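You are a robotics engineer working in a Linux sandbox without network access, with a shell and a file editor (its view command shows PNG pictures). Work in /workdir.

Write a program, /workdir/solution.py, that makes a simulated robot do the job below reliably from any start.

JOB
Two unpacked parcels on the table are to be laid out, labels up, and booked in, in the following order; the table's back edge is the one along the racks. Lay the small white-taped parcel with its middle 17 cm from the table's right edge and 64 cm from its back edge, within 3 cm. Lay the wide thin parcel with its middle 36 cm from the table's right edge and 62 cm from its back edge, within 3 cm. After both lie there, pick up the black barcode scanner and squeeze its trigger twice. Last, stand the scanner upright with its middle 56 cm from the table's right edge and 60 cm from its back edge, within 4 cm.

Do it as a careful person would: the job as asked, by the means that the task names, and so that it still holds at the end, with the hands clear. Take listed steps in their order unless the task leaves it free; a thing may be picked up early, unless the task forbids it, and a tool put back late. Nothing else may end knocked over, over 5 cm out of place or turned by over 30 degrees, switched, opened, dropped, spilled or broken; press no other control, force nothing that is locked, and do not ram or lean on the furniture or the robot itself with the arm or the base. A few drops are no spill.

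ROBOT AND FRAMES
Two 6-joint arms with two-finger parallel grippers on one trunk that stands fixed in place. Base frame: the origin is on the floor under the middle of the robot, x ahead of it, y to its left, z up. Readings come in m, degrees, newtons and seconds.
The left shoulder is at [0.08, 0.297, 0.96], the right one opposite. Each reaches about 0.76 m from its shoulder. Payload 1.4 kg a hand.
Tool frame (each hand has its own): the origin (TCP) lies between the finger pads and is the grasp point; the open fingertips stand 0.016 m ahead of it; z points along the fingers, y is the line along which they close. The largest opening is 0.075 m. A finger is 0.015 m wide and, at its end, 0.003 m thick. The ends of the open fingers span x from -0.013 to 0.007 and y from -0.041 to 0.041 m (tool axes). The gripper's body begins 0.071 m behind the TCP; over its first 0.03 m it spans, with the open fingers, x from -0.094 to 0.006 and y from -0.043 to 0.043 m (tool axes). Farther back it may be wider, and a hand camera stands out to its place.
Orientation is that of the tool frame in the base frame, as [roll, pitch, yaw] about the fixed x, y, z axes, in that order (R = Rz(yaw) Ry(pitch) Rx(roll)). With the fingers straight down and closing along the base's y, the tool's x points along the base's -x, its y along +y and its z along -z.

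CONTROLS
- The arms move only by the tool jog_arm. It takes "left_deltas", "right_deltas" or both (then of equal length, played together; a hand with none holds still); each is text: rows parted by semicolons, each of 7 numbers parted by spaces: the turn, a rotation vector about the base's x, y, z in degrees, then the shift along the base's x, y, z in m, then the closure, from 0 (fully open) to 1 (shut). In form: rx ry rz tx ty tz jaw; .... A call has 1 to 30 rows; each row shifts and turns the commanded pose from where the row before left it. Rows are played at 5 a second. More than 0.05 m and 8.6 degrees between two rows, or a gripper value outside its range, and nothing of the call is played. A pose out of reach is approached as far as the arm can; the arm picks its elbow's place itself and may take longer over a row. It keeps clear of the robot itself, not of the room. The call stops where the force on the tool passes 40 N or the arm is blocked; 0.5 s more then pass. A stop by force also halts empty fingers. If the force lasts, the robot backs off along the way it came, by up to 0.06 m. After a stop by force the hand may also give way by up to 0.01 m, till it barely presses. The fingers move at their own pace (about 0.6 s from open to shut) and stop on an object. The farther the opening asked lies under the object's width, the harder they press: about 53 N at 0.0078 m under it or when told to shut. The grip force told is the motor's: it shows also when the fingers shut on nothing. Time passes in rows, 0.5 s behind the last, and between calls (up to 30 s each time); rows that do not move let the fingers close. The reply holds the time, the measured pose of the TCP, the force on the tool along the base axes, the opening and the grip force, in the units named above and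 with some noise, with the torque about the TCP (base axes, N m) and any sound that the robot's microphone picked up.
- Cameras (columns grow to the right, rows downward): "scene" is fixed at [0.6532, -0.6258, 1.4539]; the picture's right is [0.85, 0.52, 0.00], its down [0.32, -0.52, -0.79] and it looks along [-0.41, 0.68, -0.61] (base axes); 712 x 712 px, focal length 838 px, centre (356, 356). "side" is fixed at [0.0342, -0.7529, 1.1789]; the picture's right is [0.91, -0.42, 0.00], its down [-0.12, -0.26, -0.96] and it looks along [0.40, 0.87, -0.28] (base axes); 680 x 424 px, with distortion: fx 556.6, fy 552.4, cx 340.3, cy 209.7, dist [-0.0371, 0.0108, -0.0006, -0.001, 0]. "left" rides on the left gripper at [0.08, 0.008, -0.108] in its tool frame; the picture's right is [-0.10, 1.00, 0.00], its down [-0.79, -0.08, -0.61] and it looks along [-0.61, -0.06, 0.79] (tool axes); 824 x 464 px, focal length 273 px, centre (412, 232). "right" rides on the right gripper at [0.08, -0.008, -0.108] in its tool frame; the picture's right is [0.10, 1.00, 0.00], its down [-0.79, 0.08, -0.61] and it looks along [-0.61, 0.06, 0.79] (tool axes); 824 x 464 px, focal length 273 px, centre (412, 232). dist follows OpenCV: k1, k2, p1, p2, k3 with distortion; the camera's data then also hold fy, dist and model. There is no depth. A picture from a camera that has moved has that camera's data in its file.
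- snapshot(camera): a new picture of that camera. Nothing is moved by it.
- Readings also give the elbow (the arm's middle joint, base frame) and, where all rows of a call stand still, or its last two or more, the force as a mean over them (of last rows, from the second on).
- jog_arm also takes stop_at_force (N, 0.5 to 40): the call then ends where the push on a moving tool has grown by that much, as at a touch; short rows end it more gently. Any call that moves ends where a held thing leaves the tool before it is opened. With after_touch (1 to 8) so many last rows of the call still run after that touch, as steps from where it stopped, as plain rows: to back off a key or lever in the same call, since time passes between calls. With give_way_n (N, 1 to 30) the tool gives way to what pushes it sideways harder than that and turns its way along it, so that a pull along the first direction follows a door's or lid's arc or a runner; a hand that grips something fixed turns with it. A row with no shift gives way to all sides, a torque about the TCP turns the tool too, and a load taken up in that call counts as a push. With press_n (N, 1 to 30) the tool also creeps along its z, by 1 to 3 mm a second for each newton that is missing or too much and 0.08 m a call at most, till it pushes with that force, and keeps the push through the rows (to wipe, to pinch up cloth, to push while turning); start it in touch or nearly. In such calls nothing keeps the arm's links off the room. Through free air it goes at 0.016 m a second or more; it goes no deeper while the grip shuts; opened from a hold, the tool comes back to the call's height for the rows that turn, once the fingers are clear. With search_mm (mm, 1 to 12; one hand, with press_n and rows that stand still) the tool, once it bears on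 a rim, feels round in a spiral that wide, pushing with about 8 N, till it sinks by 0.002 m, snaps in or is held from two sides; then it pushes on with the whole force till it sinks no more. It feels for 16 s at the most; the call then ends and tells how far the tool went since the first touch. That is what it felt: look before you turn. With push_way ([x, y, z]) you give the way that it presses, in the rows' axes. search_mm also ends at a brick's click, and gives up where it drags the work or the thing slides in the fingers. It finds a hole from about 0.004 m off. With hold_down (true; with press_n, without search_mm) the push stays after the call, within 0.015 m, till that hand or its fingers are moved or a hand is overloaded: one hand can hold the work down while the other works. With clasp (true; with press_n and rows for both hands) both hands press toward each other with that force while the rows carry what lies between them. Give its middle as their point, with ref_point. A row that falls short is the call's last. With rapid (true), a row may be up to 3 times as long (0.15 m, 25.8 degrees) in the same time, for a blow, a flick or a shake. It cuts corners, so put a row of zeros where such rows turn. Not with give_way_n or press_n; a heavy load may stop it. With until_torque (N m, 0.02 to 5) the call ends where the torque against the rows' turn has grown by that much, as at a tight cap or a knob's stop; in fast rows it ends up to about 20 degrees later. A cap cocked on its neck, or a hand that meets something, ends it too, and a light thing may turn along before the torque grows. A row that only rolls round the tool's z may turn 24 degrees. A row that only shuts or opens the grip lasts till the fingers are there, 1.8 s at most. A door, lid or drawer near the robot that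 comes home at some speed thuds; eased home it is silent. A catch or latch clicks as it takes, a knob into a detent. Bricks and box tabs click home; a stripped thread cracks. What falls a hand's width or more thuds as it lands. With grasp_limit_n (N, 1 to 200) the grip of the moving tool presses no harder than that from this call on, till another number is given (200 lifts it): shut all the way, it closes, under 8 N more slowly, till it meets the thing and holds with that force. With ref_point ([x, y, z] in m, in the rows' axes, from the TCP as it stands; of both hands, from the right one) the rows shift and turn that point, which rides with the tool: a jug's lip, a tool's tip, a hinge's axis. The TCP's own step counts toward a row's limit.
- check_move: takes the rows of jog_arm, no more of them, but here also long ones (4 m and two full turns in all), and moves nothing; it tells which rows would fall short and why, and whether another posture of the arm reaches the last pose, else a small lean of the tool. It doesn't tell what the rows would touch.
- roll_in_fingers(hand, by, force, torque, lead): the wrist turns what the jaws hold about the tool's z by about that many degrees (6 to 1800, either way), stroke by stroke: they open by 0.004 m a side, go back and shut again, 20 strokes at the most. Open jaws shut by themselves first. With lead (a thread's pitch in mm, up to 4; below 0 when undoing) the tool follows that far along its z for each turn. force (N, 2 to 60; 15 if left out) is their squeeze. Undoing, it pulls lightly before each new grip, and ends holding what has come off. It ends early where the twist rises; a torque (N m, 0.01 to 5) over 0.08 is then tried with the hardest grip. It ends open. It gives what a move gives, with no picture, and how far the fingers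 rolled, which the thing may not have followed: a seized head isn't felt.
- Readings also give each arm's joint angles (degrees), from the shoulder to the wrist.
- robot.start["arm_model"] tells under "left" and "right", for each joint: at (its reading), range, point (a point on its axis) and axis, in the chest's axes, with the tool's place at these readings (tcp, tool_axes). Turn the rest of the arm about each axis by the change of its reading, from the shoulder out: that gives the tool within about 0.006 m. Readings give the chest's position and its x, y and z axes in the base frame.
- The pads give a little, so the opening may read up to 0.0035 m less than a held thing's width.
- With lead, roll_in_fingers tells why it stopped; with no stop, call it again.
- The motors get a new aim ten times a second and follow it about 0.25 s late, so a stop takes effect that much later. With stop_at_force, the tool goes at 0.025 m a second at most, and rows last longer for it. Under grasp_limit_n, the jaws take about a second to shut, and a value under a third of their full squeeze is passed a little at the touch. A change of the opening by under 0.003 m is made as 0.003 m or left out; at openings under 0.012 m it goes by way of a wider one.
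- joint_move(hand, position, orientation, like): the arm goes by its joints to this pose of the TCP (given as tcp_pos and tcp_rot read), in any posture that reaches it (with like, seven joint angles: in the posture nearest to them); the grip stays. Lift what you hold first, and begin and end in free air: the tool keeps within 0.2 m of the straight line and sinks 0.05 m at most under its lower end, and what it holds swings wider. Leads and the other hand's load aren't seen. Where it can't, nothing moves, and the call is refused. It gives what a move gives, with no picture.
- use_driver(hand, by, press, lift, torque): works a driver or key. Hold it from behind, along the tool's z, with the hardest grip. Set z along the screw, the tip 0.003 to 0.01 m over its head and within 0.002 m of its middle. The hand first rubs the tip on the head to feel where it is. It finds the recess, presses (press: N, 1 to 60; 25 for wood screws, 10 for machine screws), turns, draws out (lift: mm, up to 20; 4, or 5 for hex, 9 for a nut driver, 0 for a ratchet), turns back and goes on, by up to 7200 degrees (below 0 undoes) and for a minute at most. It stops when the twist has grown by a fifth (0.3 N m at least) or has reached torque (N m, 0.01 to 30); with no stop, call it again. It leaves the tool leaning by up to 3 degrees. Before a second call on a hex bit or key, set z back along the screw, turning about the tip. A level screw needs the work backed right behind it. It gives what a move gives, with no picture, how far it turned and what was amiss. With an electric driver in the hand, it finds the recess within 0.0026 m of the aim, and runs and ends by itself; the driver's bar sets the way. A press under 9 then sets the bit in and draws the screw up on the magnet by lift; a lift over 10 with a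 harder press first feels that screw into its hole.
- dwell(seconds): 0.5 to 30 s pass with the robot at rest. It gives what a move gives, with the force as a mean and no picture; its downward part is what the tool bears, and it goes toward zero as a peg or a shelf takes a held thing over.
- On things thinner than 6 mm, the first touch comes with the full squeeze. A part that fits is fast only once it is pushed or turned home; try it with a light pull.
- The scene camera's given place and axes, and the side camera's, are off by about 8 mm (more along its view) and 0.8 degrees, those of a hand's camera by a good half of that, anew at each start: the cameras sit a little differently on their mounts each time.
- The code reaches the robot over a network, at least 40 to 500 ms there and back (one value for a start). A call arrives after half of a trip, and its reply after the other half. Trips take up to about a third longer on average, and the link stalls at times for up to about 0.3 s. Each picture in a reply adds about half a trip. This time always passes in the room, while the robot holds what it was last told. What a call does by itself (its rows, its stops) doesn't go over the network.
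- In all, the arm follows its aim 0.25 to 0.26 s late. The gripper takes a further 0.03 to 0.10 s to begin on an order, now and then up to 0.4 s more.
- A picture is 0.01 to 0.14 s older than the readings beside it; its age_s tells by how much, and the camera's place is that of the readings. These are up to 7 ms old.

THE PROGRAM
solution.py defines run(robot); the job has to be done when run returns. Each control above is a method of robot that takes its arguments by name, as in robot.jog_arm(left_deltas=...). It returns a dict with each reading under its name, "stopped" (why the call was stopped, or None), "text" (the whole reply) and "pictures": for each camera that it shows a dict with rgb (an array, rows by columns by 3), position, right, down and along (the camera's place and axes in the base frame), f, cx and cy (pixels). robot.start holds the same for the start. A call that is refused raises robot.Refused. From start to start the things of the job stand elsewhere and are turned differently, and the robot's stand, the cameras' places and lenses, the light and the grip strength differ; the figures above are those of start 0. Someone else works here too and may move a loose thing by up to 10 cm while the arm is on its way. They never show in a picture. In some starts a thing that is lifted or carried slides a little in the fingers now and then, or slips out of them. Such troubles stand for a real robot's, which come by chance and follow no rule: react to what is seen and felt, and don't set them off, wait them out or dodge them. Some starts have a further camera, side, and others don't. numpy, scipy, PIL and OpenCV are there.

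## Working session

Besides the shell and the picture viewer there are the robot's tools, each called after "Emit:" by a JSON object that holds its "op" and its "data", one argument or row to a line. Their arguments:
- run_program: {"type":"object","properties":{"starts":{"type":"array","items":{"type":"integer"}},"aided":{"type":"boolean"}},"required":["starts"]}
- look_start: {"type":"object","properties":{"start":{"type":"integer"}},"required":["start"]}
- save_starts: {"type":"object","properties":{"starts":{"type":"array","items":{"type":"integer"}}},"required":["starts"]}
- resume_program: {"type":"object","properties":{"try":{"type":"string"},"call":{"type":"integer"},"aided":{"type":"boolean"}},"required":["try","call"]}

Start 0 reads:
time: 0.0
left_tcp_pos: [0.2992, 0.2567, 0.9823]
left_tcp_rot: [179.4, -0.7, -180.0]
left_contact_force: [-0.2, 0.1, -0.3]
left_wrist_torque: [-0.01, -0.01, 0.01]
left_opening: 0.075
left_grasp_force: 0.2
left_joint angles: [9.0, 3.8, 0.0, 100.2, 76.7, 90.4, 9.0]
left_elbow: [0.0968, 0.2939, 1.2229]
right_tcp_pos: [0.293, -0.4155, 0.9812]
right_tcp_rot: [-179.6, 0.1, 179.9]
right_contact_force: [0.2, 0.4, -0.3]
right_wrist_torque: [-0.02, 0.01, -0.03]
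right_opening: 0.075
right_grasp_force: 0.0
right_joint angles: [-22.4, 5.9, 0.0, 98.1, 75.8, 90.3, -22.3]
right_elbow: [0.104, -0.318, 1.2229]
chest position: [0.0001, -0.0, 0.9599]
chest axes: [[1.0, -0.0002, 0.0], [0.0002, 1.0, 0.0], [0.0, 0.0, 1.0]]
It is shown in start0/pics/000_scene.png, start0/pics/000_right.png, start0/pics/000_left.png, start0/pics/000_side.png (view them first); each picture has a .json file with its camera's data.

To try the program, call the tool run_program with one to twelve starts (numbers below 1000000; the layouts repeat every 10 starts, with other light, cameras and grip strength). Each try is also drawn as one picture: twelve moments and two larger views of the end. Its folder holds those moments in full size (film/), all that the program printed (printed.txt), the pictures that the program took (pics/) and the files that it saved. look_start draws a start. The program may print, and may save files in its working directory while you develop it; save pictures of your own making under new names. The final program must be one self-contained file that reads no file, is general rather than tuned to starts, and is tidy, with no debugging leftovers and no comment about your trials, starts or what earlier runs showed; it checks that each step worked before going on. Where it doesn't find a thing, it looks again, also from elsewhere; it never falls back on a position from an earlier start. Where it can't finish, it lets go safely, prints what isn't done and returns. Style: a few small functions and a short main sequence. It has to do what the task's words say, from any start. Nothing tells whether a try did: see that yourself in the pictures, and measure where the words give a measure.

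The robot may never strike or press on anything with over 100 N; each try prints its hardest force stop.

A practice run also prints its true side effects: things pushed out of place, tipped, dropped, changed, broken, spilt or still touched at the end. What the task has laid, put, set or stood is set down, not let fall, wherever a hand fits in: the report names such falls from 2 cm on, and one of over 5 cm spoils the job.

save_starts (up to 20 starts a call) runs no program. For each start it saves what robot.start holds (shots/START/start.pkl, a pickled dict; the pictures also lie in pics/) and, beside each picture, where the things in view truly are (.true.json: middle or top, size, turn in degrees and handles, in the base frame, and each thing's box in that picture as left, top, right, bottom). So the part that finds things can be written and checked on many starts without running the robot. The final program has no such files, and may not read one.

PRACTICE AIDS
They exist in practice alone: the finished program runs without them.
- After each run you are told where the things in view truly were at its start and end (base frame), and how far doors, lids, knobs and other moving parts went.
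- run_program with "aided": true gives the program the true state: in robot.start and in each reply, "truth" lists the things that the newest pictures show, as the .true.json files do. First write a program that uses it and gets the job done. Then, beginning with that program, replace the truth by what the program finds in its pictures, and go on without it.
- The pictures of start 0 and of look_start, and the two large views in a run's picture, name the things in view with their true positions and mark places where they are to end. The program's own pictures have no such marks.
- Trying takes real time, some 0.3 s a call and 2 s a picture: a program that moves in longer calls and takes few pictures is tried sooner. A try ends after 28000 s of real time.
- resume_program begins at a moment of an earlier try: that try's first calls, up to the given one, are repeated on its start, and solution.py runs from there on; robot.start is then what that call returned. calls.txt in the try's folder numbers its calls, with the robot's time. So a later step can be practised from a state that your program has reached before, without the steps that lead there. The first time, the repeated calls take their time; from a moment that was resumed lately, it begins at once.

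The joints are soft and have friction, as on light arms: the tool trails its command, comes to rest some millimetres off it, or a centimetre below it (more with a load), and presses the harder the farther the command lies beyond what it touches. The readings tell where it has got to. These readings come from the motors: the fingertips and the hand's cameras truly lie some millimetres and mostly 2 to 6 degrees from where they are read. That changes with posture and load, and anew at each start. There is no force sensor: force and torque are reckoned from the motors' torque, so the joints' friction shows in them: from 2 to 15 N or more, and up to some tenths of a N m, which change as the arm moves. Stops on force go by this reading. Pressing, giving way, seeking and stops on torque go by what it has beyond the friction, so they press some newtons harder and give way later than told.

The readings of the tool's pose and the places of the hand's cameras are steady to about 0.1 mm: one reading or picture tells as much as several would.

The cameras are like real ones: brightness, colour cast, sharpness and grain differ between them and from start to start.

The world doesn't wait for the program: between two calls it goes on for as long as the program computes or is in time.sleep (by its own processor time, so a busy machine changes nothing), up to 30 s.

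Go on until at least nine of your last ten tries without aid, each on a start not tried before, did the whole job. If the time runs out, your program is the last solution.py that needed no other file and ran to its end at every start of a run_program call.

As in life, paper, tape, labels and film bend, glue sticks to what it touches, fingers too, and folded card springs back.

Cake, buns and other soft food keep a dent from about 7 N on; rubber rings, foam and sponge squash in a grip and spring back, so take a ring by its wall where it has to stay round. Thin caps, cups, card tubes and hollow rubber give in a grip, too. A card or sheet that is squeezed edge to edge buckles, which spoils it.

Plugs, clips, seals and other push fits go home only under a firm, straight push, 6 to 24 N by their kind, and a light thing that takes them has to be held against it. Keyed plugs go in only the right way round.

```bash
cd /workdir; ls -laR . | head -50; for f in start0/pics/*.json; do echo $f; cat $f; echo; done
```

```text
.:
total 16
drwxr-xr-x  4 agent agent 4096 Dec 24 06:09 .
drwxr-xr-x 22 root  root  4096 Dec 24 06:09 ..
drwxr-xr-x  2 agent agent 4096 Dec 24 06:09 pics
drwxr-xr-x  3 agent agent 4096 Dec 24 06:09 start0

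./pics:
total 8
drwxr-xr-x 2 agent agent 4096 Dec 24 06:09 .
drwxr-xr-x 4 agent agent 4096 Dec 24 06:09 ..

./start0:
total 12
drwxr-xr-x 3 agent agent 4096 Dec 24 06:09 .
drwxr-xr-x 4 agent agent 4096 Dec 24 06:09 ..
drwxr-xr-x 2 agent agent 4096 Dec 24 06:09 pics

./start0/pics:
total 2224
drwxr-xr-x 2 agent agent   4096 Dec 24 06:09 .
drwxr-xr-x 3 agent agent   4096 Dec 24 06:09 ..
-rw-r--r-- 1 agent agent    199 Jan  1  1970 000_left.json
-rw-r--r-- 1 agent agent 514227 Jan  1  1970 000_left.png
-rw-r--r-- 1 agent agent    199 Jan  1  1970 000_right.json
-rw-r--r-- 1 agent agent 542484 Jan  1  1970 000_right.png
-rw-r--r-- 1 agent agent    198 Jan  1  1970 000_scene.json
-rw-r--r-- 1 agent agent 784882 Jan  1  1970 000_scene.png
-rw-r--r-- 1 agent agent    278 Jan  1  1970 000_side.json
-rw-r--r-- 1 agent agent 402902 Jan  1  1970 000_side.png
start0/pics/000_left.json
{"position": [0.2204, 0.2638, 1.0914], "right": [0.0968, 0.9952, 0.0069], "down": [0.7945, -0.0814, 0.6018], "along": [0.5995, -0.0528, -0.7987], "f": 272.7, "cx": 412.0, "cy": 232.0, "age_s": 0.035}
start0/pics/000_right.json
{"position": [0.2143, -0.4219, 1.0898], "right": [-0.0958, 0.9953, -0.0089], "down": [0.7861, 0.0811, 0.6127], "along": [0.6106, 0.0517, -0.7903], "f": 272.7, "cx": 412.0, "cy": 232.0, "age_s": 0.03}
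start0/pics/000_scene.json
{"position": [0.6532, -0.6258, 1.4539], "right": [0.8537, 0.5208, 0.0], "down": [0.3188, -0.5225, -0.7908], "along": [-0.4119, 0.6751, -0.6121], "f": 837.8, "cx": 356.0, "cy": 356.0, "age_s": 0.067}
start0/pics/000_side.json
{"position": [0.0342, -0.7529, 1.1789], "right": [0.9086, -0.4176, 0.0], "down": [-0.1182, -0.2571, -0.9591], "along": [0.4006, 0.8715, -0.2829], "f": 556.6, "cx": 340.3, "cy": 209.7, "fy": 552.4, "dist": [-0.0371, 0.0108, -0.0006, -0.001, 0], "model": "radial", "age_s": 0.124}
```

View /workdir/start0/pics/000_scene.png

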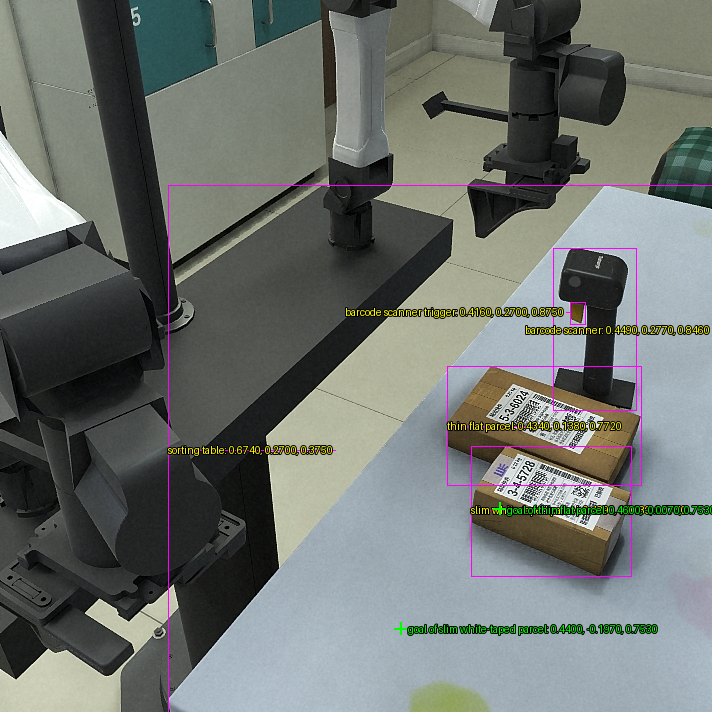

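View /workdir/start0/pics/000_right.png

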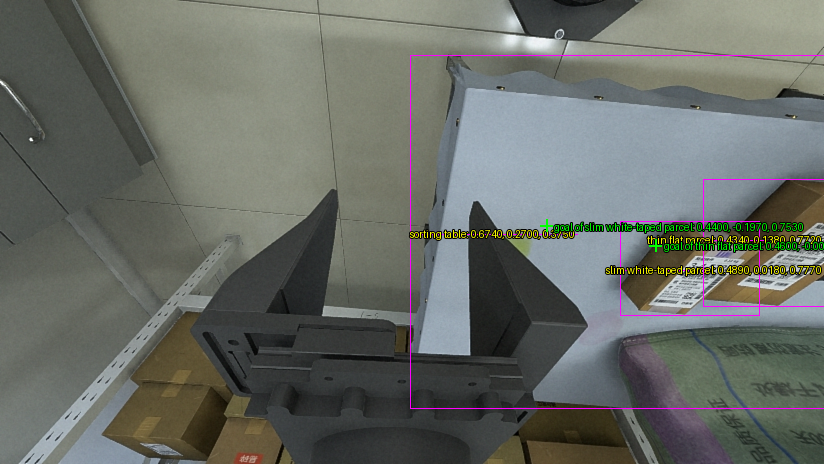

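View /workdir/start0/pics/000_left.png

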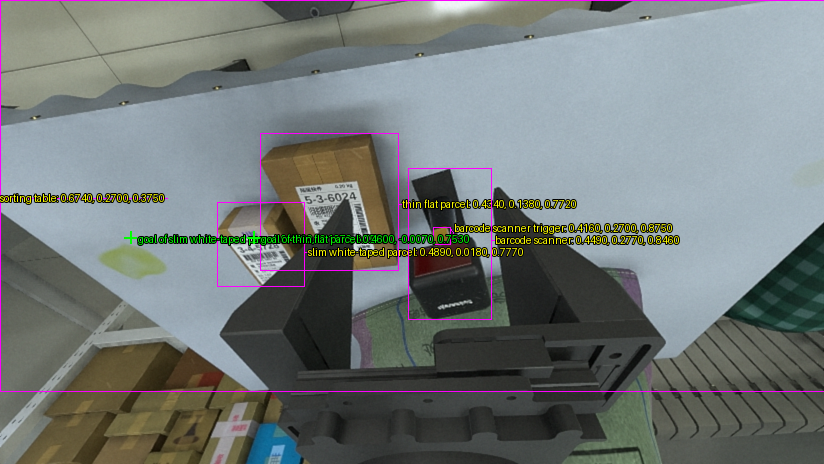

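View /workdir/start0/pics/000_side.png

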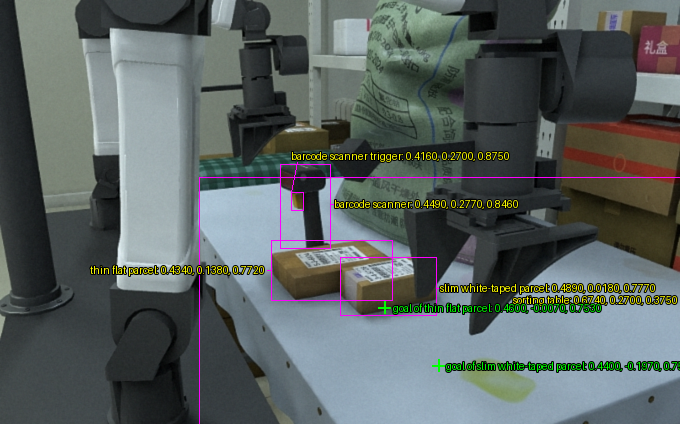

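Emit:
{"op": "save_starts", "data": {
  "starts": [0,1,2,3,4,5,6,7,8,9,10,11,12,13,14,15,16,17,18,19]
}}

```text
shots/0: start.pkl, pics/000_scene.true.json, pics/000_right.true.json, pics/000_left.true.json, pics/000_side.true.json
shots/1: start.pkl, pics/000_scene.true.json, pics/000_right.true.json, pics/000_left.true.json, pics/000_side.true.json
shots/2: start.pkl, pics/000_scene.true.json, pics/000_right.true.json, pics/000_left.true.json, pics/000_side.true.json
shots/3: start.pkl, pics/000_scene.true.json, pics/000_right.true.json, pics/000_left.true.json, pics/000_side.true.json
shots/4: start.pkl, pics/000_scene.true.json, pics/000_right.true.json, pics/000_left.true.json, pics/000_side.true.json
shots/5: start.pkl, pics/000_scene.true.json, pics/000_right.true.json, pics/000_left.true.json, pics/000_side.true.json
shots/6: start.pkl, pics/000_scene.true.json, pics/000_right.true.json, pics/000_left.true.json, pics/000_side.true.json
shots/7: start.pkl, pics/000_scene.true.json, pics/000_right.true.json, pics/000_left.true.json, pics/000_side.true.json
shots/8: start.pkl, pics/000_scene.true.json, pics/000_right.true.json, pics/000_left.true.json, pics/000_side.true.json
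shots/9: start.pkl, pics/000_scene.true.json, pics/000_right.true.json, pics/000_left.true.json, pics/000_side.true.json
shots/10: start.pkl, pics/000_scene.true.json, pics/000_right.true.json, pics/000_left.true.json, pics/000_side.true.json
shots/11: start.pkl, pics/000_scene.true.json, pics/000_right.true.json, pics/000_left.true.json, pics/000_side.true.json
shots/12: start.pkl, pics/000_scene.true.json, pics/000_right.true.json, pics/000_left.true.json, pics/000_side.true.json
shots/13: start.pkl, pics/000_scene.true.json, pics/000_right.true.json, pics/000_left.true.json, pics/000_side.true.json
shots/14: start.pkl, pics/000_scene.true.json, pics/000_right.true.json, pics/000_left.true.json, pics/000_side.true.json
shots/15: start.pkl, pics/000_scene.true.json, pics/000_right.true.json, pics/000_left.true.json, pics/000_side.true.json
shots/16: start.pkl, pics/000_scene.true.json, pics/000_right.true.json, pics/000_left.true.json, pics/000_side.true.json
shots/17: start.pkl, pics/000_scene.true.json, pics/000_right.true.json, pics/000_left.true.json, pics/000_side.true.json
shots/18: start.pkl, pics/000_scene.true.json, pics/000_right.true.json, pics/000_left.true.json, pics/000_side.true.json
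shots/19: start.pkl, pics/000_scene.true.json, pics/000_right.true.json, pics/000_left.true.json, pics/000_side.true.json
```

```bash
cd /workdir; ls -R . | head -60; python3 -c "import sys,cv2,scipy,numpy;print(sys.version,cv2.__version__,scipy.__version__,numpy.__version__)"; nproc; free -g; pip list 2>/dev/null
```

```text
.:
pics
shots
start0

./pics:

./shots:
0
1
10
11
12
13
14
15
16
17
18
19
2
3
4
5
6
7
8
9

./shots/0:
pics
start.pkl

./shots/0/pics:
000_left.json
000_left.png
000_left.true.json
000_right.json
000_right.png
000_right.true.json
000_scene.json
000_scene.png
000_scene.true.json
000_side.json
000_side.png
000_side.true.json

./shots/1:
pics
start.pkl

./shots/1/pics:
000_left.json
000_left.png
000_left.true.json
000_right.json
000_right.png
000_right.true.json
000_scene.json
000_scene.png
3.13.15 (main, Aug  5 2026, 12:25:43) [GCC 15.3.0] 4.12.0 1.16.1 2.3.5
2
               total        used        free      shared  buff/cache   available
Mem:               3           0           3           0           0           3
Swap:              0           0           0
```

```bash
cd /workdir; cat shots/0/pics/000_scene.true.json; echo; cat shots/0/pics/000_left.true.json; echo; python3 -c "
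import pickle
d=pickle.load(open('shots/0/start.pkl','rb'))
for k,v in d.items():
    if k=='pictures':
        for c,p in v.items(): print(c,{a:(b if a!='rgb' else b.shape) for a,b in p.items()})
    else: print(k,':',v)
"
```

```text
{"time_s": 0.0, "things": [{"name": "slim white-taped parcel", "centre": [0.489, 0.018, 0.777], "size": [0.15, 0.085, 0.055], "yaw": 0.0, "tilt": 0, "foot_top_z": [0.75, 0.805], "box": [471, 446, 631, 576]}, {"name": "sorting table", "centre": [0.674, 0.27, 0.375], "size": [1.27, 0.818, 0.75], "yaw": -90.0, "tilt": 0, "foot_top_z": [0.0, 0.75], "box": [168, 185, 712, 712]}, {"name": "thin flat parcel", "centre": [0.434, 0.138, 0.772], "size": [0.2, 0.13, 0.045], "yaw": 0.0, "tilt": 0, "foot_top_z": [0.75, 0.795], "box": [447, 366, 641, 485]}, {"name": "barcode scanner", "centre": [0.449, 0.277, 0.846], "size": [0.066, 0.115, 0.193], "yaw": -79.0, "tilt": 0, "foot_top_z": [0.75, 0.943], "handles": [[0.452, 0.277, 0.825]], "box": [553, 248, 636, 410]}, {"name": "barcode scanner trigger", "centre": [0.416, 0.27, 0.875], "handles": [[0.408, 0.269, 0.87]], "moves": "turns", "axis": [0.19, -0.98, 0.0], "pivot": [0.422, 0.271, 0.894], "now": -0.0, "shut_open": [0.0, 12.0], "box": [570, 302, 585, 324]}]}
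{"time_s": 0.0, "things": [{"name": "slim white-taped parcel", "centre": [0.489, 0.018, 0.777], "size": [0.15, 0.085, 0.055], "yaw": 0.0, "tilt": 0, "foot_top_z": [0.75, 0.805], "box": [217, 202, 304, 286]}, {"name": "sorting table", "centre": [0.674, 0.27, 0.375], "size": [1.27, 0.818, 0.75], "yaw": -90.0, "tilt": 0, "foot_top_z": [0.0, 0.75], "box": [0, 0, 824, 391]}, {"name": "thin flat parcel", "centre": [0.434, 0.138, 0.772], "size": [0.2, 0.13, 0.045], "yaw": 0.0, "tilt": 0, "foot_top_z": [0.75, 0.795], "box": [260, 133, 398, 270]}, {"name": "barcode scanner", "centre": [0.449, 0.277, 0.846], "size": [0.066, 0.115, 0.193], "yaw": -79.0, "tilt": 0, "foot_top_z": [0.75, 0.943], "handles": [[0.452, 0.277, 0.825]], "box": [408, 168, 491, 319]}, {"name": "barcode scanner trigger", "centre": [0.416, 0.27, 0.875], "handles": [[0.408, 0.269, 0.87]], "moves": "turns", "axis": [0.19, -0.98, 0.0], "pivot": [0.422, 0.271, 0.894], "now": -0.0, "shut_open": [0.0, 12.0], "box": [433, 227, 450, 244]}]}
stopped : None
text : time: 0.0
left_tcp_pos: [0.2992, 0.2567, 0.9823]
left_tcp_rot: [179.4, -0.7, -180.0]
left_contact_force: [-0.2, 0.1, -0.3]
left_wrist_torque: [-0.01, -0.01, 0.01]
left_opening: 0.075
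left_grasp_force: 0.2
left_joint angles: [9.0, 3.8, 0.0, 100.2, 76.7, 90.4, 9.0]
left_elbow: [0.0968, 0.2939, 1.2229]
right_tcp_pos: [0.293, -0.4155, 0.9812]
right_tcp_rot: [-179.6, 0.1, 179.9]
right_contact_force: [0.2, 0.4, -0.3]
right_wrist_torque: [-0.02, 0.01, -0.03]
right_opening: 0.075
right_grasp_force: 0.0
right_joint angles: [-22.4, 5.9, 0.0, 98.1, 75.8, 90.3, -22.3]
right_elbow: [0.104, -0.318, 1.2229]
chest position: [0.0001, -0.0, 0.9599]
chest axes: [[1.0, -0.0002, 0.0], [0.0002, 1.0, 0.0], [0.0, 0.0, 1.0]]
time : 0.0
left_tcp_pos : [0.2992, 0.2567, 0.9823]
left_tcp_rot : [179.4, -0.7, -180.0]
left_contact_force : [-0.2, 0.1, -0.3]
left_wrist_torque : [-0.01, -0.01, 0.01]
left_opening : 0.075
left_grasp_force : 0.2
left_joint angles : [9.0, 3.8, 0.0, 100.2, 76.7, 90.4, 9.0]
left_elbow : [0.0968, 0.2939, 1.2229]
right_tcp_pos : [0.293, -0.4155, 0.9812]
right_tcp_rot : [-179.6, 0.1, 179.9]
right_contact_force : [0.2, 0.4, -0.3]
right_wrist_torque : [-0.02, 0.01, -0.03]
right_opening : 0.075
right_grasp_force : 0.0
right_joint angles : [-22.4, 5.9, 0.0, 98.1, 75.8, 90.3, -22.3]
right_elbow : [0.104, -0.318, 1.2229]
chest position : [0.0001, -0.0, 0.9599]
chest axes : [[1.0, -0.0002, 0.0], [0.0002, 1.0, 0.0], [0.0, 0.0, 1.0]]
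scene {'position': array([ 0.6532, -0.6258,  1.4539]), 'right': array([0.8537, 0.5208, 0.    ]), 'down': array([ 0.3188, -0.5225, -0.7908]), 'along': array([-0.4119,  0.6751, -0.6121]), 'f': 837.8, 'cx': 356.0, 'cy': 356.0, 'age_s': 0.067, 'rgb': (712, 712, 3)}
right {'position': array([ 0.2143, -0.4219,  1.0898]), 'right': array([-0.0958,  0.9953, -0.0089]), 'down': array([0.7861, 0.0811, 0.6127]), 'along': array([ 0.6106,  0.0517, -0.7903]), 'f': 272.7, 'cx': 412.0, 'cy': 232.0, 'age_s': 0.03, 'rgb': (464, 824, 3)}
left {'position': array([0.2204, 0.2638, 1.0914]), 'right': array([0.0968, 0.9952, 0.0069]), 'down': array([ 0.7945, -0.0814,  0.6018]), 'along': array([ 0.5995, -0.0528, -0.7987]), 'f': 272.7, 'cx': 412.0, 'cy': 232.0, 'age_s': 0.035, 'rgb': (464, 824, 3)}
side {'position': array([ 0.0342, -0.7529,  1.1789]), 'right': array([ 0.9086, -0.4176,  0.    ]), 'down': array([-0.1182, -0.2571, -0.9591]), 'along': array([ 0.4006,  0.8715, -0.2829]), 'f': 556.6, 'cx': 340.3, 'cy': 209.7, 'fy': 552.4, 'dist': array([-0.0371,  0.0108, -0.0006, -0.001 ,  0.    ]), 'model': 'radial', 'age_s': 0.124, 'rgb': (424, 680, 3)}
arm_model : {'left': {'at': [8.95, 3.82, 0.0, 100.25, 76.75, 90.44, 8.98], 'range': [[-148.0, 173.0], [-88.0, 118.0], [0.0, 0.0], [2.0, 175.0], [-88.0, 88.0], [2.0, 178.0], [-118.0, 118.0]], 'point': [[0.06, 0.3, -0.0409], [0.0798, 0.2969, 0.0], [0.0798, 0.2969, 0.0], [0.0971, 0.2941, 0.2634], [0.3463, 0.2549, 0.2621], [0.3843, 0.2489, 0.1875], [0.3448, 0.2554, 0.1528]], 'axis': [[0.0, 0.0, -1.0], [0.1556, 0.9878, 0.0], [0.0, 0.0, 0.0], [0.1556, 0.9878, 0.0], [0.1556, 0.9878, 0.0], [0.9877, -0.1556, -0.0142], [0.0128, -0.0097, 0.9999]], 'slides': [False, False, False, False, False, False, False], 'tcp': [0.2991, 0.2567, 0.0224], 'tool_axes': [[-0.9999, -0.0006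, 0.0128], [-0.0005, 1.0, 0.0097], [-0.0128, 0.0097, -0.9999]]}, 'right': {'at': [-22.45, 5.9, 0.0, 98.1, 75.8, 90.33, -22.34], 'range': [[-148.0, 173.0], [-88.0, 118.0], [0.0, 0.0], [2.0, 175.0], [-88.0, 88.0], [2.0, 178.0], [-118.0, 118.0]], 'point': [[0.06, -0.3, -0.0409], [0.0785, -0.3076, 0.0], [0.0785, -0.3076, 0.0], [0.1036, -0.318, 0.2626], [0.3367, -0.4143, 0.2615], [0.3734, -0.4295, 0.1877], [0.337, -0.4147, 0.1522]], 'axis': [[0.0, 0.0, 1.0], [0.3819, 0.9242, 0.0], [0.0, 0.0, 0.0], [0.3819, 0.9242, 0.0], [0.3819, 0.9242, 0.0], [-0.9242, 0.3819, -0.0035], [0.0011, -0.0067, -1.0]], 'slides': [False, False, False, False, False, False, False], 'tcp': [0.2931, -0.4154, 0.0212], 'tool_axes': [[-1.0, 0.0019, -0.0011], [0.0019, 1.0, -0.0067], [0.0011, -0.0067, -1.0]]}}
```

```bash
cd /workdir; python3 -c "
import json,glob,pickle
for s in range(20):
    seen={}
    for c in ['scene','left','right','side']:
        try: t=json.load(open(f'shots/{s}/pics/000_{c}.true.json'))
        except: continue
        for o in (t if isinstance(t,list) else t.get('things',t)):
            seen.setdefault(o['name'],o)
    d=pickle.load(open(f'shots/{s}/start.pkl','rb'))
    print('START',s,d['left_tcp_pos'],d['right_tcp_pos'],d['chest position'], d['pictures']['scene']['position'],d['pictures']['scene']['along'])
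    for n,o in seen.items(): print('   ',{k:v for k,v in o.items() if k!='box'})
" | head -150
```

```text
START 0 [0.2992, 0.2567, 0.9823] [0.293, -0.4155, 0.9812] [0.0001, -0.0, 0.9599] [ 0.6532 -0.6258  1.4539] [-0.4119  0.6751 -0.6121]
    {'name': 'slim white-taped parcel', 'centre': [0.489, 0.018, 0.777], 'size': [0.15, 0.085, 0.055], 'yaw': 0.0, 'tilt': 0, 'foot_top_z': [0.75, 0.805]}
    {'name': 'sorting table', 'centre': [0.674, 0.27, 0.375], 'size': [1.27, 0.818, 0.75], 'yaw': -90.0, 'tilt': 0, 'foot_top_z': [0.0, 0.75]}
    {'name': 'thin flat parcel', 'centre': [0.434, 0.138, 0.772], 'size': [0.2, 0.13, 0.045], 'yaw': 0.0, 'tilt': 0, 'foot_top_z': [0.75, 0.795]}
    {'name': 'barcode scanner', 'centre': [0.449, 0.277, 0.846], 'size': [0.066, 0.115, 0.193], 'yaw': -79.0, 'tilt': 0, 'foot_top_z': [0.75, 0.943], 'handles': [[0.452, 0.277, 0.825]]}
    {'name': 'barcode scanner trigger', 'centre': [0.416, 0.27, 0.875], 'handles': [[0.408, 0.269, 0.87]], 'moves': 'turns', 'axis': [0.19, -0.98, 0.0], 'pivot': [0.422, 0.271, 0.894], 'now': -0.0, 'shut_open': [0.0, 12.0]}
START 1 [0.2972, 0.1516, 0.9831] [0.2675, -0.4534, 1.017] [-0.0, 0.0002, 0.9601] [ 1.1808 -0.3625  1.6962] [-0.6958  0.2832 -0.66  ]
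    {'name': 'slim white-taped parcel', 'centre': [0.403, -0.161, 0.777], 'size': [0.15, 0.085, 0.055], 'yaw': 0.0, 'tilt': 0, 'foot_top_z': [0.75, 0.805]}
    {'name': 'sorting table', 'centre': [0.724, 0.22, 0.375], 'size': [1.27, 0.818, 0.75], 'yaw': -90.0, 'tilt': 0, 'foot_top_z': [0.0, 0.75]}
    {'name': 'thin flat parcel', 'centre': [0.432, 0.045, 0.772], 'size': [0.2, 0.13, 0.045], 'yaw': 0.0, 'tilt': 0, 'foot_top_z': [0.75, 0.795]}
    {'name': 'barcode scanner', 'centre': [0.452, 0.193, 0.846], 'size': [0.066, 0.115, 0.193], 'yaw': -173.0, 'tilt': 0, 'foot_top_z': [0.75, 0.943], 'handles': [[0.452, 0.19, 0.825]]}
    {'name': 'barcode scanner trigger', 'centre': [0.448, 0.226, 0.875], 'handles': [[0.447, 0.235, 0.87]], 'moves': 'turns', 'axis': [-0.99, -0.11, 0.0], 'pivot': [0.449, 0.221, 0.894], 'now': -0.0, 'shut_open': [0.0, 12.0]}
START 2 [0.3274, 0.2235, 1.0045] [0.2814, -0.432, 0.9814] [-0.0001, 0.0001, 0.9601] [ 0.4885 -0.7728  1.4026] [-0.0188  0.8498 -0.5268]
    {'name': 'slim white-taped parcel', 'centre': [0.485, -0.134, 0.777], 'size': [0.15, 0.085, 0.055], 'yaw': 0.0, 'tilt': 0, 'foot_top_z': [0.75, 0.805]}
    {'name': 'sorting table', 'centre': [0.774, 0.22, 0.375], 'size': [1.27, 0.818, 0.75], 'yaw': -90.0, 'tilt': 0, 'foot_top_z': [0.0, 0.75]}
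    {'name': 'thin flat parcel', 'centre': [0.551, 0.136, 0.772], 'size': [0.2, 0.13, 0.045], 'yaw': 0.0, 'tilt': 0, 'foot_top_z': [0.75, 0.795]}
    {'name': 'barcode scanner', 'centre': [0.634, 0.361, 0.846], 'size': [0.066, 0.115, 0.193], 'yaw': -72.0, 'tilt': 0, 'foot_top_z': [0.75, 0.943], 'handles': [[0.637, 0.362, 0.825]]}
    {'name': 'barcode scanner trigger', 'centre': [0.602, 0.35, 0.875], 'handles': [[0.594, 0.348, 0.87]], 'moves': 'turns', 'axis': [0.32, -0.95, 0.0], 'pivot': [0.608, 0.352, 0.894], 'now': -0.0, 'shut_open': [0.0, 12.0]}
START 3 [0.3077, 0.1267, 1.004] [0.3078, -0.1267, 0.9835] [0.0001, -0.0001, 0.9601] [ 0.8741 -0.5011  1.3481] [-0.5756  0.577  -0.5795]
    {'name': 'slim white-taped parcel', 'centre': [0.548, -0.072, 0.777], 'size': [0.15, 0.085, 0.055], 'yaw': 0.0, 'tilt': 0, 'foot_top_z': [0.75, 0.805]}
    {'name': 'sorting table', 'centre': [0.774, 0.22, 0.375], 'size': [1.27, 0.818, 0.75], 'yaw': -90.0, 'tilt': 0, 'foot_top_z': [0.0, 0.75]}
    {'name': 'thin flat parcel', 'centre': [0.46, 0.068, 0.772], 'size': [0.2, 0.13, 0.045], 'yaw': 0.0, 'tilt': 0, 'foot_top_z': [0.75, 0.795]}
    {'name': 'barcode scanner', 'centre': [0.555, 0.222, 0.846], 'size': [0.066, 0.115, 0.193], 'yaw': -178.0, 'tilt': 0, 'foot_top_z': [0.75, 0.943], 'handles': [[0.555, 0.219, 0.825]]}
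    {'name': 'barcode scanner trigger', 'centre': [0.554, 0.255, 0.875], 'handles': [[0.553, 0.264, 0.87]], 'moves': 'turns', 'axis': [-1.0, -0.04, 0.0], 'pivot': [0.554, 0.25, 0.894], 'now': -0.0, 'shut_open': [0.0, 12.0]}
START 4 [0.3373, 0.2022, 0.9837] [0.2588, -0.0837, 0.9822] [-0.0, 0.0, 0.9601] [ 0.6297 -0.6084  1.8702] [-0.2531  0.5049 -0.8252]
    {'name': 'slim white-taped parcel', 'centre': [0.342, 0.032, 0.777], 'size': [0.15, 0.085, 0.055], 'yaw': 0.0, 'tilt': 0, 'foot_top_z': [0.75, 0.805]}
    {'name': 'sorting table', 'centre': [0.674, 0.22, 0.375], 'size': [1.27, 0.818, 0.75], 'yaw': -90.0, 'tilt': 0, 'foot_top_z': [0.0, 0.75]}
    {'name': 'thin flat parcel', 'centre': [0.45, 0.159, 0.772], 'size': [0.2, 0.13, 0.045], 'yaw': 0.0, 'tilt': 0, 'foot_top_z': [0.75, 0.795]}
    {'name': 'barcode scanner', 'centre': [0.494, 0.279, 0.846], 'size': [0.066, 0.115, 0.193], 'yaw': 95.0, 'tilt': 0, 'foot_top_z': [0.75, 0.943], 'handles': [[0.491, 0.279, 0.825]]}
    {'name': 'barcode scanner trigger', 'centre': [0.527, 0.282, 0.875], 'handles': [[0.536, 0.283, 0.87]], 'moves': 'turns', 'axis': [-0.09, 1.0, 0.0], 'pivot': [0.522, 0.281, 0.894], 'now': -0.0, 'shut_open': [0.0, 12.0]}
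START 5 [0.3087, 0.1269, 0.9855] [0.2755, -0.4447, 1.0053] [0.0, -0.0, 0.9599] [ 0.5504 -0.7393  1.4555] [-0.1039  0.7905 -0.6036]
    {'name': 'slim white-taped parcel', 'centre': [0.456, -0.145, 0.777], 'size': [0.15, 0.085, 0.055], 'yaw': 0.0, 'tilt': 0, 'foot_top_z': [0.75, 0.805]}
    {'name': 'sorting table', 'centre': [0.774, 0.17, 0.375], 'size': [1.27, 0.818, 0.75], 'yaw': -90.0, 'tilt': 0, 'foot_top_z': [0.0, 0.75]}
    {'name': 'thin flat parcel', 'centre': [0.556, 0.11, 0.772], 'size': [0.2, 0.13, 0.045], 'yaw': 0.0, 'tilt': 0, 'foot_top_z': [0.75, 0.795]}
    {'name': 'barcode scanner', 'centre': [0.518, 0.32, 0.846], 'size': [0.066, 0.115, 0.193], 'yaw': -171.0, 'tilt': 0, 'foot_top_z': [0.75, 0.943], 'handles': [[0.519, 0.317, 0.825]]}
    {'name': 'barcode scanner trigger', 'centre': [0.513, 0.353, 0.875], 'handles': [[0.512, 0.361, 0.87]], 'moves': 'turns', 'axis': [-0.99, -0.15, 0.0], 'pivot': [0.514, 0.348, 0.894], 'now': -0.0, 'shut_open': [0.0, 12.0]}
START 6 [0.3338, 0.2099, 0.9837] [0.2853, -0.4332, 0.9815] [0.0, -0.0, 0.96] [ 0.4443 -0.6217  1.5725] [-0.0726  0.7066 -0.7039]
    {'name': 'slim white-taped parcel', 'centre': [0.514, -0.131, 0.777], 'size': [0.15, 0.085, 0.055], 'yaw': 0.0, 'tilt': 0, 'foot_top_z': [0.75, 0.805]}
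    {'name': 'sorting table', 'centre': [0.674, 0.22, 0.375], 'size': [1.27, 0.818, 0.75], 'yaw': -90.0, 'tilt': 0, 'foot_top_z': [0.0, 0.75]}
    {'name': 'thin flat parcel', 'centre': [0.486, 0.039, 0.772], 'size': [0.2, 0.13, 0.045], 'yaw': 0.0, 'tilt': 0, 'foot_top_z': [0.75, 0.795]}
    {'name': 'barcode scanner', 'centre': [0.488, 0.39, 0.846], 'size': [0.066, 0.115, 0.193], 'yaw': 20.0, 'tilt': 0, 'foot_top_z': [0.75, 0.943], 'handles': [[0.487, 0.393, 0.825]]}
    {'name': 'barcode scanner trigger', 'centre': [0.499, 0.358, 0.875], 'handles': [[0.502, 0.35, 0.87]], 'moves': 'turns', 'axis': [0.94, 0.34, 0.0], 'pivot': [0.497, 0.364, 0.894], 'now': -0.0, 'shut_open': [0.0, 12.0]}
START 7 [0.2831, 0.1767, 1.0182] [0.2632, -0.074, 0.9833] [0.0, -0.0001, 0.9599] [ 0.8579 -0.8734  1.5633] [-0.4169  0.7186 -0.5566]
    {'name': 'slim white-taped parcel', 'centre': [0.472, 0.011, 0.777], 'size': [0.15, 0.085, 0.055], 'yaw': 0.0, 'tilt': 0, 'foot_top_z': [0.75, 0.805]}
    {'name': 'sorting table', 'centre': [0.724, 0.22, 0.375], 'size': [1.27, 0.818, 0.75], 'yaw': -90.0, 'tilt': 0, 'foot_top_z': [0.0, 0.75]}
    {'name': 'thin flat parcel', 'centre': [0.544, 0.16, 0.772], 'size': [0.2, 0.13, 0.045], 'yaw': 0.0, 'tilt': 0, 'foot_top_z': [0.75, 0.795]}
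    {'name': 'barcode scanner', 'centre': [0.504, 0.288, 0.846], 'size': [0.066, 0.115, 0.193], 'yaw': 86.0, 'tilt': 0, 'foot_top_z': [0.75, 0.943], 'handles': [[0.501, 0.288, 0.825]]}
    {'name': 'barcode scanner trigger', 'centre': [0.537, 0.285, 0.875], 'handles': [[0.546, 0.285, 0.87]], 'moves': 'turns', 'axis': [0.07, 1.0, 0.0], 'pivot': [0.532, 0.286, 0.894], 'now': -0.0, 'shut_open': [0.0, 12.0]}
START 8 [0.2526, 0.1033, 1.024] [0.2686, -0.4578, 0.9825] [0.0001, -0.0001, 0.9599] [ 0.6141 -0.7048  1.4385] [-0.3532  0.7047 -0.6153]
    {'name': 'slim white-taped parcel', 'centre': [0.506, -0.173, 0.777], 'size': [0.15, 0.085, 0.055], 'yaw': 0.0, 'tilt': 0, 'foot_top_z': [0.75, 0.805]}
    {'name': 'sorting table', 'centre': [0.724, 0.17, 0.375], 'size': [1.27, 0.818, 0.75], 'yaw': -90.0, 'tilt': 0, 'foot_top_z': [0.0, 0.75]}
    {'name': 'thin flat parcel', 'centre': [0.43, 0.091, 0.772], 'size': [0.2, 0.13, 0.045], 'yaw': 0.0, 'tilt': 0, 'foot_top_z': [0.75, 0.795]}
    {'name': 'barcode scanner', 'centre': [0.385, 0.253, 0.846], 'size': [0.066, 0.115, 0.193], 'yaw': 48.0, 'tilt': 0, 'foot_top_z': [0.75, 0.943], 'handles': [[0.383, 0.255, 0.825]]}
    {'name': 'barcode scanner trigger', 'centre': [0.41, 0.231, 0.875], 'handles': [[0.416, 0.225, 0.87]], 'moves': 'turns', 'axis': [0.67, 0.75, 0.0], 'pivot': [0.406, 0.234, 0.894], 'now': -0.0, 'shut_open': [0.0, 12.0]}
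START 9 [0.3001, 0.2574, 0.983] [0.2678, -0.0458, 0.9838] [0.0002, -0.0, 0.9599] [ 0.2992 -0.6759  1.366 ] [ 0.0009  0.821  -0.5709]
    {'name': 'slim white-taped parcel', 'centre': [0.369, -0.039, 0.777], 'size': [0.15, 0.085, 0.055], 'yaw': 0.0, 'tilt': 0, 'foot_top_z': [0.75, 0.805]}
    {'name': 'sorting table', 'centre': [0.674, 0.22, 0.375], 'size': [1.27, 0.818, 0.75], 'yaw': -90.0, 'tilt': 0, 'foot_top_z': [0.0, 0.75]}
    {'name': 'thin flat parcel', 'centre': [0.362, 0.089, 0.772], 'size': [0.2, 0.13, 0.045], 'yaw': 0.0, 'tilt': 0, 'foot_top_z': [0.75, 0.795]}
    {'name': 'barcode scanner', 'centre': [0.448, 0.437, 0.846], 'size': [0.066, 0.115, 0.193], 'yaw': 18.0, 'tilt': 0, 'foot_top_z': [0.75, 0.943], 'handles': [[0.447, 0.44, 0.825]]}
    {'name': 'barcode scanner trigger', 'centre': [0.458, 0.405, 0.875], 'handles': [[0.461, 0.397, 0.87]], 'moves': 'turns', 'axis': [0.95, 0.31, 0.0], 'pivot': [0.457, 0.41, 0.894], 'now': -0.0, 'shut_open': [0.0, 12.0]}
START 10 [0.3089, 0.2438, 1.0038] [0.2922, -0.4162, 0.9808] [0.0002, 0.0001, 0.9599] [ 0.7424 -0.6075  1.4191] [-0.4815  0.6636 -0.5725]
    {'name': 'slim white-taped parcel', 'centre': [0.489, 0.018, 0.777], 'size': [0.15, 0.085, 0.055], 'yaw': 0.0, 'tilt': 0, 'foot_top_z': [0.75, 0.805]}
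    {'name': 'sorting table', 'centre': [0.674, 0.27, 0.375], 'size': [1.27, 0.818, 0.75], 'yaw': -90.0, 'tilt': 0, 'foot_top_z': [0.0, 0.75]}
    {'name': 'thin flat parcel', 'centre': [0.434, 0.138, 0.772], 'size': [0.2, 0.13, 0.045], 'yaw': 0.0, 'tilt': 0, 'foot_top_z': [0.75, 0.795]}
    {'name': 'barcode scanner', 'centre': [0.449, 0.277, 0.846], 'size': [0.066, 0.115, 0.193], 'yaw': -79.0, 'tilt': 0, 'foot_top_z': [0.75, 0.943], 'handles': [[0.452, 0.277, 0.825]]}
    {'name': 'barcode scanner trigger', 'centre': [0.416, 0.27, 0.875], 'handles': [[0.408, 0.269, 0.87]], 'moves': 'turns', 'axis': [0.19, -0.98, 0.0], 'pivot': [0.422, 0.271, 0.894], 'now': -0.0, 'shut_open': [0.0, 12.0]}
START 11 [0.3122, 0.1194, 0.9837] [0.2676, -0.4531, 0.9811] [0.0, 0.0001, 0.9599] [ 1.1244 -0.125   1.1263] [-0.962   0.0554 -0.2674]
    {'name': 'slim white-taped parcel', 'centre': [0.403, -0.161, 0.777], 'size': [0.15, 0.085, 0.055], 'yaw': 0.0, 'tilt': 0, 'foot_top_z': [0.75, 0.805]}
    {'name': 'sorting table', 'centre': [0.724, 0.22, 0.375], 'size': [1.27, 0.818, 0.75], 'yaw': -90.0, 'tilt': 0, 'foot_top_z': [0.0, 0.75]}
    {'name': 'thin flat parcel', 'centre': [0.432, 0.045, 0.772], 'size': [0.2, 0.13, 0.045], 'yaw': 0.0, 'tilt': 0, 'foot_top_z': [0.75, 0.795]}
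    {'name': 'barcode scanner', 'centre': [0.452, 0.193, 0.846], 'size': [0.066, 0.115, 0.193], 'yaw': -173.0, 'tilt': 0, 'foot_top_z': [0.75, 0.943], 'handles': [[0.452, 0.19, 0.825]]}
    {'name': 'barcode scanner trigger', 'centre': [0.448, 0.226, 0.875], 'handles': [[0.447, 0.235, 0.87]], 'moves': 'turns', 'axis': [-0.99, -0.11, 0.0], 'pivot': [0.449, 0.221, 0.894], 'now': -0.0, 'shut_open': [0.0, 12.0]}
START 12 [0.2894, 0.1686, 0.9831] [0.281, -0.4317, 0.9826] [0.0, 0.0, 0.9598] [ 0.7906 -0.6343  1.4915] [-0.3757  0.6772 -0.6327]
    {'name': 'slim white-taped parcel', 'centre': [0.485, -0.134, 0.777], 'size': [0.15, 0.085, 0.055], 'yaw': 0.0, 'tilt': 0, 'foot_top_z': [0.75, 0.805]}
    {'name': 'sorting table', 'centre': [0.774, 0.22, 0.375], 'size': [1.27, 0.818, 0.75], 'yaw': -90.0, 'tilt': 0, 'foot_top_z': [0.0, 0.75]}
    {'name': 'thin flat parcel', 'centre': [0.551, 0.136, 0.772], 'size': [0.2, 0.13, 0.045], 'yaw': 0.0, 'tilt': 0, 'foot_top_z': [0.75, 0.795]}
    {'name': 'barcode scanner', 'centre': [0.634, 0.361, 0.846], 'size': [0.066, 0.115, 0.193], 'yaw': -72.0, 'tilt': 0, 'foot_top_z': [0.75, 0.943], 'handles': [[0.637, 0.362, 0.825]]}
    {'name': 'barcode scanner trigger', 'centre': [0.602, 0.35, 0.875], 'handles': [[0.594, 0.348, 0.87]], 'moves': 'turns', 'axis': [0.32, -0.95, 0.0], 'pivot': [0.608, 0.352, 0.894], 'now': -0.0, 'shut_open': [0.0, 12.0]}
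START 13 [0.2908, 0.1649, 0.9836] [0.2742, -0.4456, 1.0067] [-0.0, 0.0002, 0.96] [ 1.0406 -0.2111  1.5268] [-0.6611  0.2285 -0.7146]
    {'name': 'slim white-taped parcel', 'centre': [0.548, -0.072, 0.777], 'size': [0.15, 0.085, 0.055], 'yaw': 0.0, 'tilt': 0, 'foot_top_z': [0.75, 0.805]}
    {'name': 'sorting table', 'centre': [0.774, 0.22, 0.375], 'size': [1.27, 0.818, 0.75], 'yaw': -90.0, 'tilt': 0, 'foot_top_z': [0.0, 0.75]}
    {'name': 'thin flat parcel', 'centre': [0.46, 0.068, 0.772], 'size': [0.2, 0.13, 0.045], 'yaw': 0.0, 'tilt': 0, 'foot_top_z': [0.75, 0.795]}
    {'name': 'barcode scanner', 'centre': [0.555, 0.222, 0.846], 'size': [0.066, 0.115, 0.193], 'yaw': -177.0, 'tilt': 0, 'foot_top_z': [0.75, 0.943], 'handles': [[0.555, 0.219, 0.825]]}
    {'name': 'barcode scanner trigger', 'centre': [0.554, 0.255, 0.875], 'handles': [[0.553, 0.264, 0.87]], 'moves': 'turns', 'axis': [-1.0, -0.04, 0.0], 'pivot': [0.554, 0.25, 0.894], 'now': -0.0, 'shut_open': [0.0, 12.0]}
START 14 [0.2711, 0.1925, 1.0345] [0.2581, -0.0852, 0.9822] [-0.0001, 0.0001, 0.9598] [ 0.5943 -0.6516  1.3243] [-0.3557  0.7683 -0.5322]
    {'name': 'slim white-taped parcel', 'centre': [0.342, 0.032, 0.777], 'size': [0.15, 0.085, 0.055], 'yaw': 0.0, 'tilt': 0, 'foot_top_z': [0.75, 0.805]}
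    {'name': 'sorting table', 'centre': [0.674, 0.22, 0.375], 'size': [1.27, 0.818, 0.75], 'yaw': -90.0, 'tilt': 0, 'foot_top_z': [0.0, 0.75]}
    {'name': 'thin flat parcel', 'centre': [0.45, 0.159, 0.772], 'size': [0.2, 0.13, 0.045], 'yaw': 0.0, 'tilt': 0, 'foot_top_z': [0.75, 0.795]}
    {'name': 'barcode scanner', 'centre': [0.494, 0.279, 0.846], 'size': [0.066, 0.115, 0.193], 'yaw': 95.0, 'tilt': 0, 'foot_top_z': [0.75, 0.943], 'handles': [[0.491, 0.279, 0.825]]}
    {'name': 'barcode scanner trigger', 'centre': [0.527, 0.282, 0.875], 'handles': [[0.536, 0.283, 0.87]], 'moves': 'turns', 'axis': [-0.09, 1.0, 0.0], 'pivot': [0.522, 0.281, 0.894], 'now': -0.0, 'shut_open': [0.0, 12.0]}
START 15 [0.3062, 0.1318, 0.9856] [0.2751, -0.4444, 1.0251] [-0.0001, -0.0001, 0.9599] [ 0.3815 -0.7436  1.4664] [ 0.0726  0.7963 -0.6005]
    {'name': 'slim white-taped parcel', 'centre': [0.456, -0.145, 0.777], 'size': [0.15, 0.085, 0.055], 'yaw': 0.0, 'tilt': 0, 'foot_top_z': [0.75, 0.805]}
    {'name': 'sorting table', 'centre': [0.774, 0.17, 0.375], 'size': [1.27, 0.818, 0.75], 'yaw': -90.0, 'tilt': 0, 'foot_top_z': [0.0, 0.75]}
    {'name': 'thin flat parcel', 'centre': [0.556, 0.11, 0.772], 'size': [0.2, 0.13, 0.045], 'yaw': 0.0, 'tilt': 0, 'foot_top_z': [0.75, 0.795]}
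    {'name': 'barcode scanner', 'centre': [0.518, 0.32, 0.846], 'size': [0.066, 0.115, 0.193], 'yaw': -171.0, 'tilt': 0, 'foot_top_z': [0.75, 0.943], 'handles': [[0.519, 0.317, 0.825]]}
    {'name': 'barcode scanner trigger', 'centre': [0.513, 0.353, 0.875], 'handles': [[0.512, 0.361, 0.87]], 'moves': 'turns', 'axis': [-0.99, -0.15, 0.0], 'pivot': [0.514, 0.348, 0.894], 'now': -0.0, 'shut_open': [0.0, 12.0]}
START 16 [0.293, 0.1574, 0.9838] [0.2828, -0.4302, 0.9802] [-0.0, 0.0, 0.9599] [ 0.4683 -0.57    1.615 ] [-0.111   0.6524 -0.7497]
    {'name': 'slim white-taped parcel', 'centre': [0.514, -0.131, 0.777], 'size': [0.15, 0.085, 0.055], 'yaw': 0.0, 'tilt': 0, 'foot_top_z': [0.75, 0.805]}
    {'name': 'sorting table', 'centre': [0.674, 0.22, 0.375], 'size': [1.27, 0.818, 0.75], 'yaw': -90.0, 'tilt': 0, 'foot_top_z': [0.0, 0.75]}
    {'name': 'thin flat parcel', 'centre': [0.486, 0.039, 0.772], 'size': [0.2, 0.13, 0.045], 'yaw': 0.0, 'tilt': 0, 'foot_top_z': [0.75, 0.795]}
    {'name': 'barcode scanner', 'centre': [0.488, 0.39, 0.846], 'size': [0.066, 0.115, 0.193], 'yaw': 20.0, 'tilt': 0, 'foot_top_z': [0.75, 0.943], 'handles': [[0.487, 0.393, 0.825]]}
    {'name': 'barcode scanner trigger', 'centre': [0.499, 0.358, 0.875], 'handles': [[0.502, 0.35, 0.87]], 'moves': 'turns', 'axis': [0.94, 0.34, 0.0], 'pivot': [0.498, 0.364, 0.894], 'now': -0.0, 'shut_open': [0.0, 12.0]}
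START 17 [0.3268, 0.2229, 0.9835] [0.2667, -0.0601, 0.9834] [0.0, -0.0001, 0.9601] [ 0.3029 -0.668   1.3634] [ 0.1166  0.8281 -0.5483]
    {'name': 'slim white-taped parcel', 'centre': [0.472, 0.011, 0.777], 'size': [0.15, 0.085, 0.055], 'yaw': 0.0, 'tilt': 0, 'foot_top_z': [0.75, 0.805]}
    {'name': 'sorting table', 'centre': [0.724, 0.22, 0.375], 'size': [1.27, 0.818, 0.75], 'yaw': -90.0, 'tilt': 0, 'foot_top_z': [0.0, 0.75]}
    {'name': 'thin flat parcel', 'centre': [0.544, 0.16, 0.772], 'size': [0.2, 0.13, 0.045], 'yaw': 0.0, 'tilt': 0, 'foot_top_z': [0.75, 0.795]}
    {'name': 'barcode scanner', 'centre': [0.504, 0.288, 0.846], 'size': [0.066, 0.115, 0.193], 'yaw': 86.0, 'tilt': 0, 'foot_top_z': [0.75, 0.943], 'handles': [[0.501, 0.288, 0.825]]}
    {'name': 'barcode scanner trigger', 'centre': [0.537, 0.285, 0.875], 'handles': [[0.546, 0.285, 0.87]], 'moves': 'turns', 'axis': [0.07, 1.0, 0.0], 'pivot': [0.532, 0.286, 0.894], 'now': -0.0, 'shut_open': [0.0, 12.0]}
START 18 [0.312, 0.1218, 0.9837] [0.2637, -0.4527, 1.0212] [0.0001, -0.0, 0.9598] [ 0.6532 -0.7192  1.4029] [-0.4046  0.7049 -0.5826]
    {'name': 'slim white-taped parcel', 'centre': [0.506, -0.173, 0.777], 'size': [0.15, 0.085, 0.055], 'yaw': 0.0, 'tilt': 0, 'foot_top_z': [0.75, 0.805]}
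    {'name': 'sorting table', 'centre': [0.724, 0.17, 0.375], 'size': [1.27, 0.818, 0.75], 'yaw': -90.0, 'tilt': 0, 'foot_top_z': [0.0, 0.75]}
    {'name': 'thin flat parcel', 'centre': [0.43, 0.091, 0.772], 'size': [0.2, 0.13, 0.045], 'yaw': 0.0, 'tilt': 0, 'foot_top_z': [0.75, 0.795]}
    {'name': 'barcode scanner', 'centre': [0.385, 0.253, 0.846], 'size': [0.066, 0.115, 0.193], 'yaw': 48.0, 'tilt': 0, 'foot_top_z': [0.75, 0.943], 'handles': [[0.383, 0.255, 0.825]]}
    {'name': 'barcode scanner trigger', 'centre': [0.41, 0.231, 0.875], 'handles': [[0.416, 0.225, 0.87]], 'moves': 'turns', 'axis': [0.67, 0.75, 0.0], 'pivot': [0.406, 0.234, 0.894], 'now': -0.0, 'shut_open': [0.0, 12.0]}
START 19 [0.2747, 0.1928, 1.0339] [0.2939, -0.4097, 0.9812] [0.0001, 0.0003, 0.96] [ 0.608  -0.6748  1.3938] [-0.3513  0.7546 -0.5542]
    {'name': 'slim white-taped parcel', 'centre': [0.369, -0.039, 0.777], 'size': [0.15, 0.085, 0.055], 'yaw': 0.0, 'tilt': 0, 'foot_top_z': [0.75, 0.805]}
    {'name': 'sorting table', 'centre': [0.674, 0.22, 0.375], 'size': [1.27, 0.818, 0.75], 'yaw': -90.0, 'tilt': 0, 'foot_top_z': [0.0, 0.75]}
    {'name': 'thin flat parcel', 'centre': [0.362, 0.089, 0.772], 'size': [0.2, 0.13, 0.045], 'yaw': 0.0, 'tilt': 0, 'foot_top_z': [0.75, 0.795]}
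    {'name': 'barcode scanner', 'centre': [0.448, 0.437, 0.846], 'size': [0.066, 0.115, 0.193], 'yaw': 18.0, 'tilt': 0, 'foot_top_z': [0.75, 0.943], 'handles': [[0.447, 0.44, 0.825]]}
    {'name': 'barcode scanner trigger', 'centre': [0.458, 0.405, 0.875], 'handles': [[0.461, 0.397, 0.87]], 'moves': 'turns', 'axis': [0.95, 0.31, 0.0], 'pivot': [0.457, 0.41, 0.894], 'now': -0.0, 'shut_open': [0.0, 12.0]}
```

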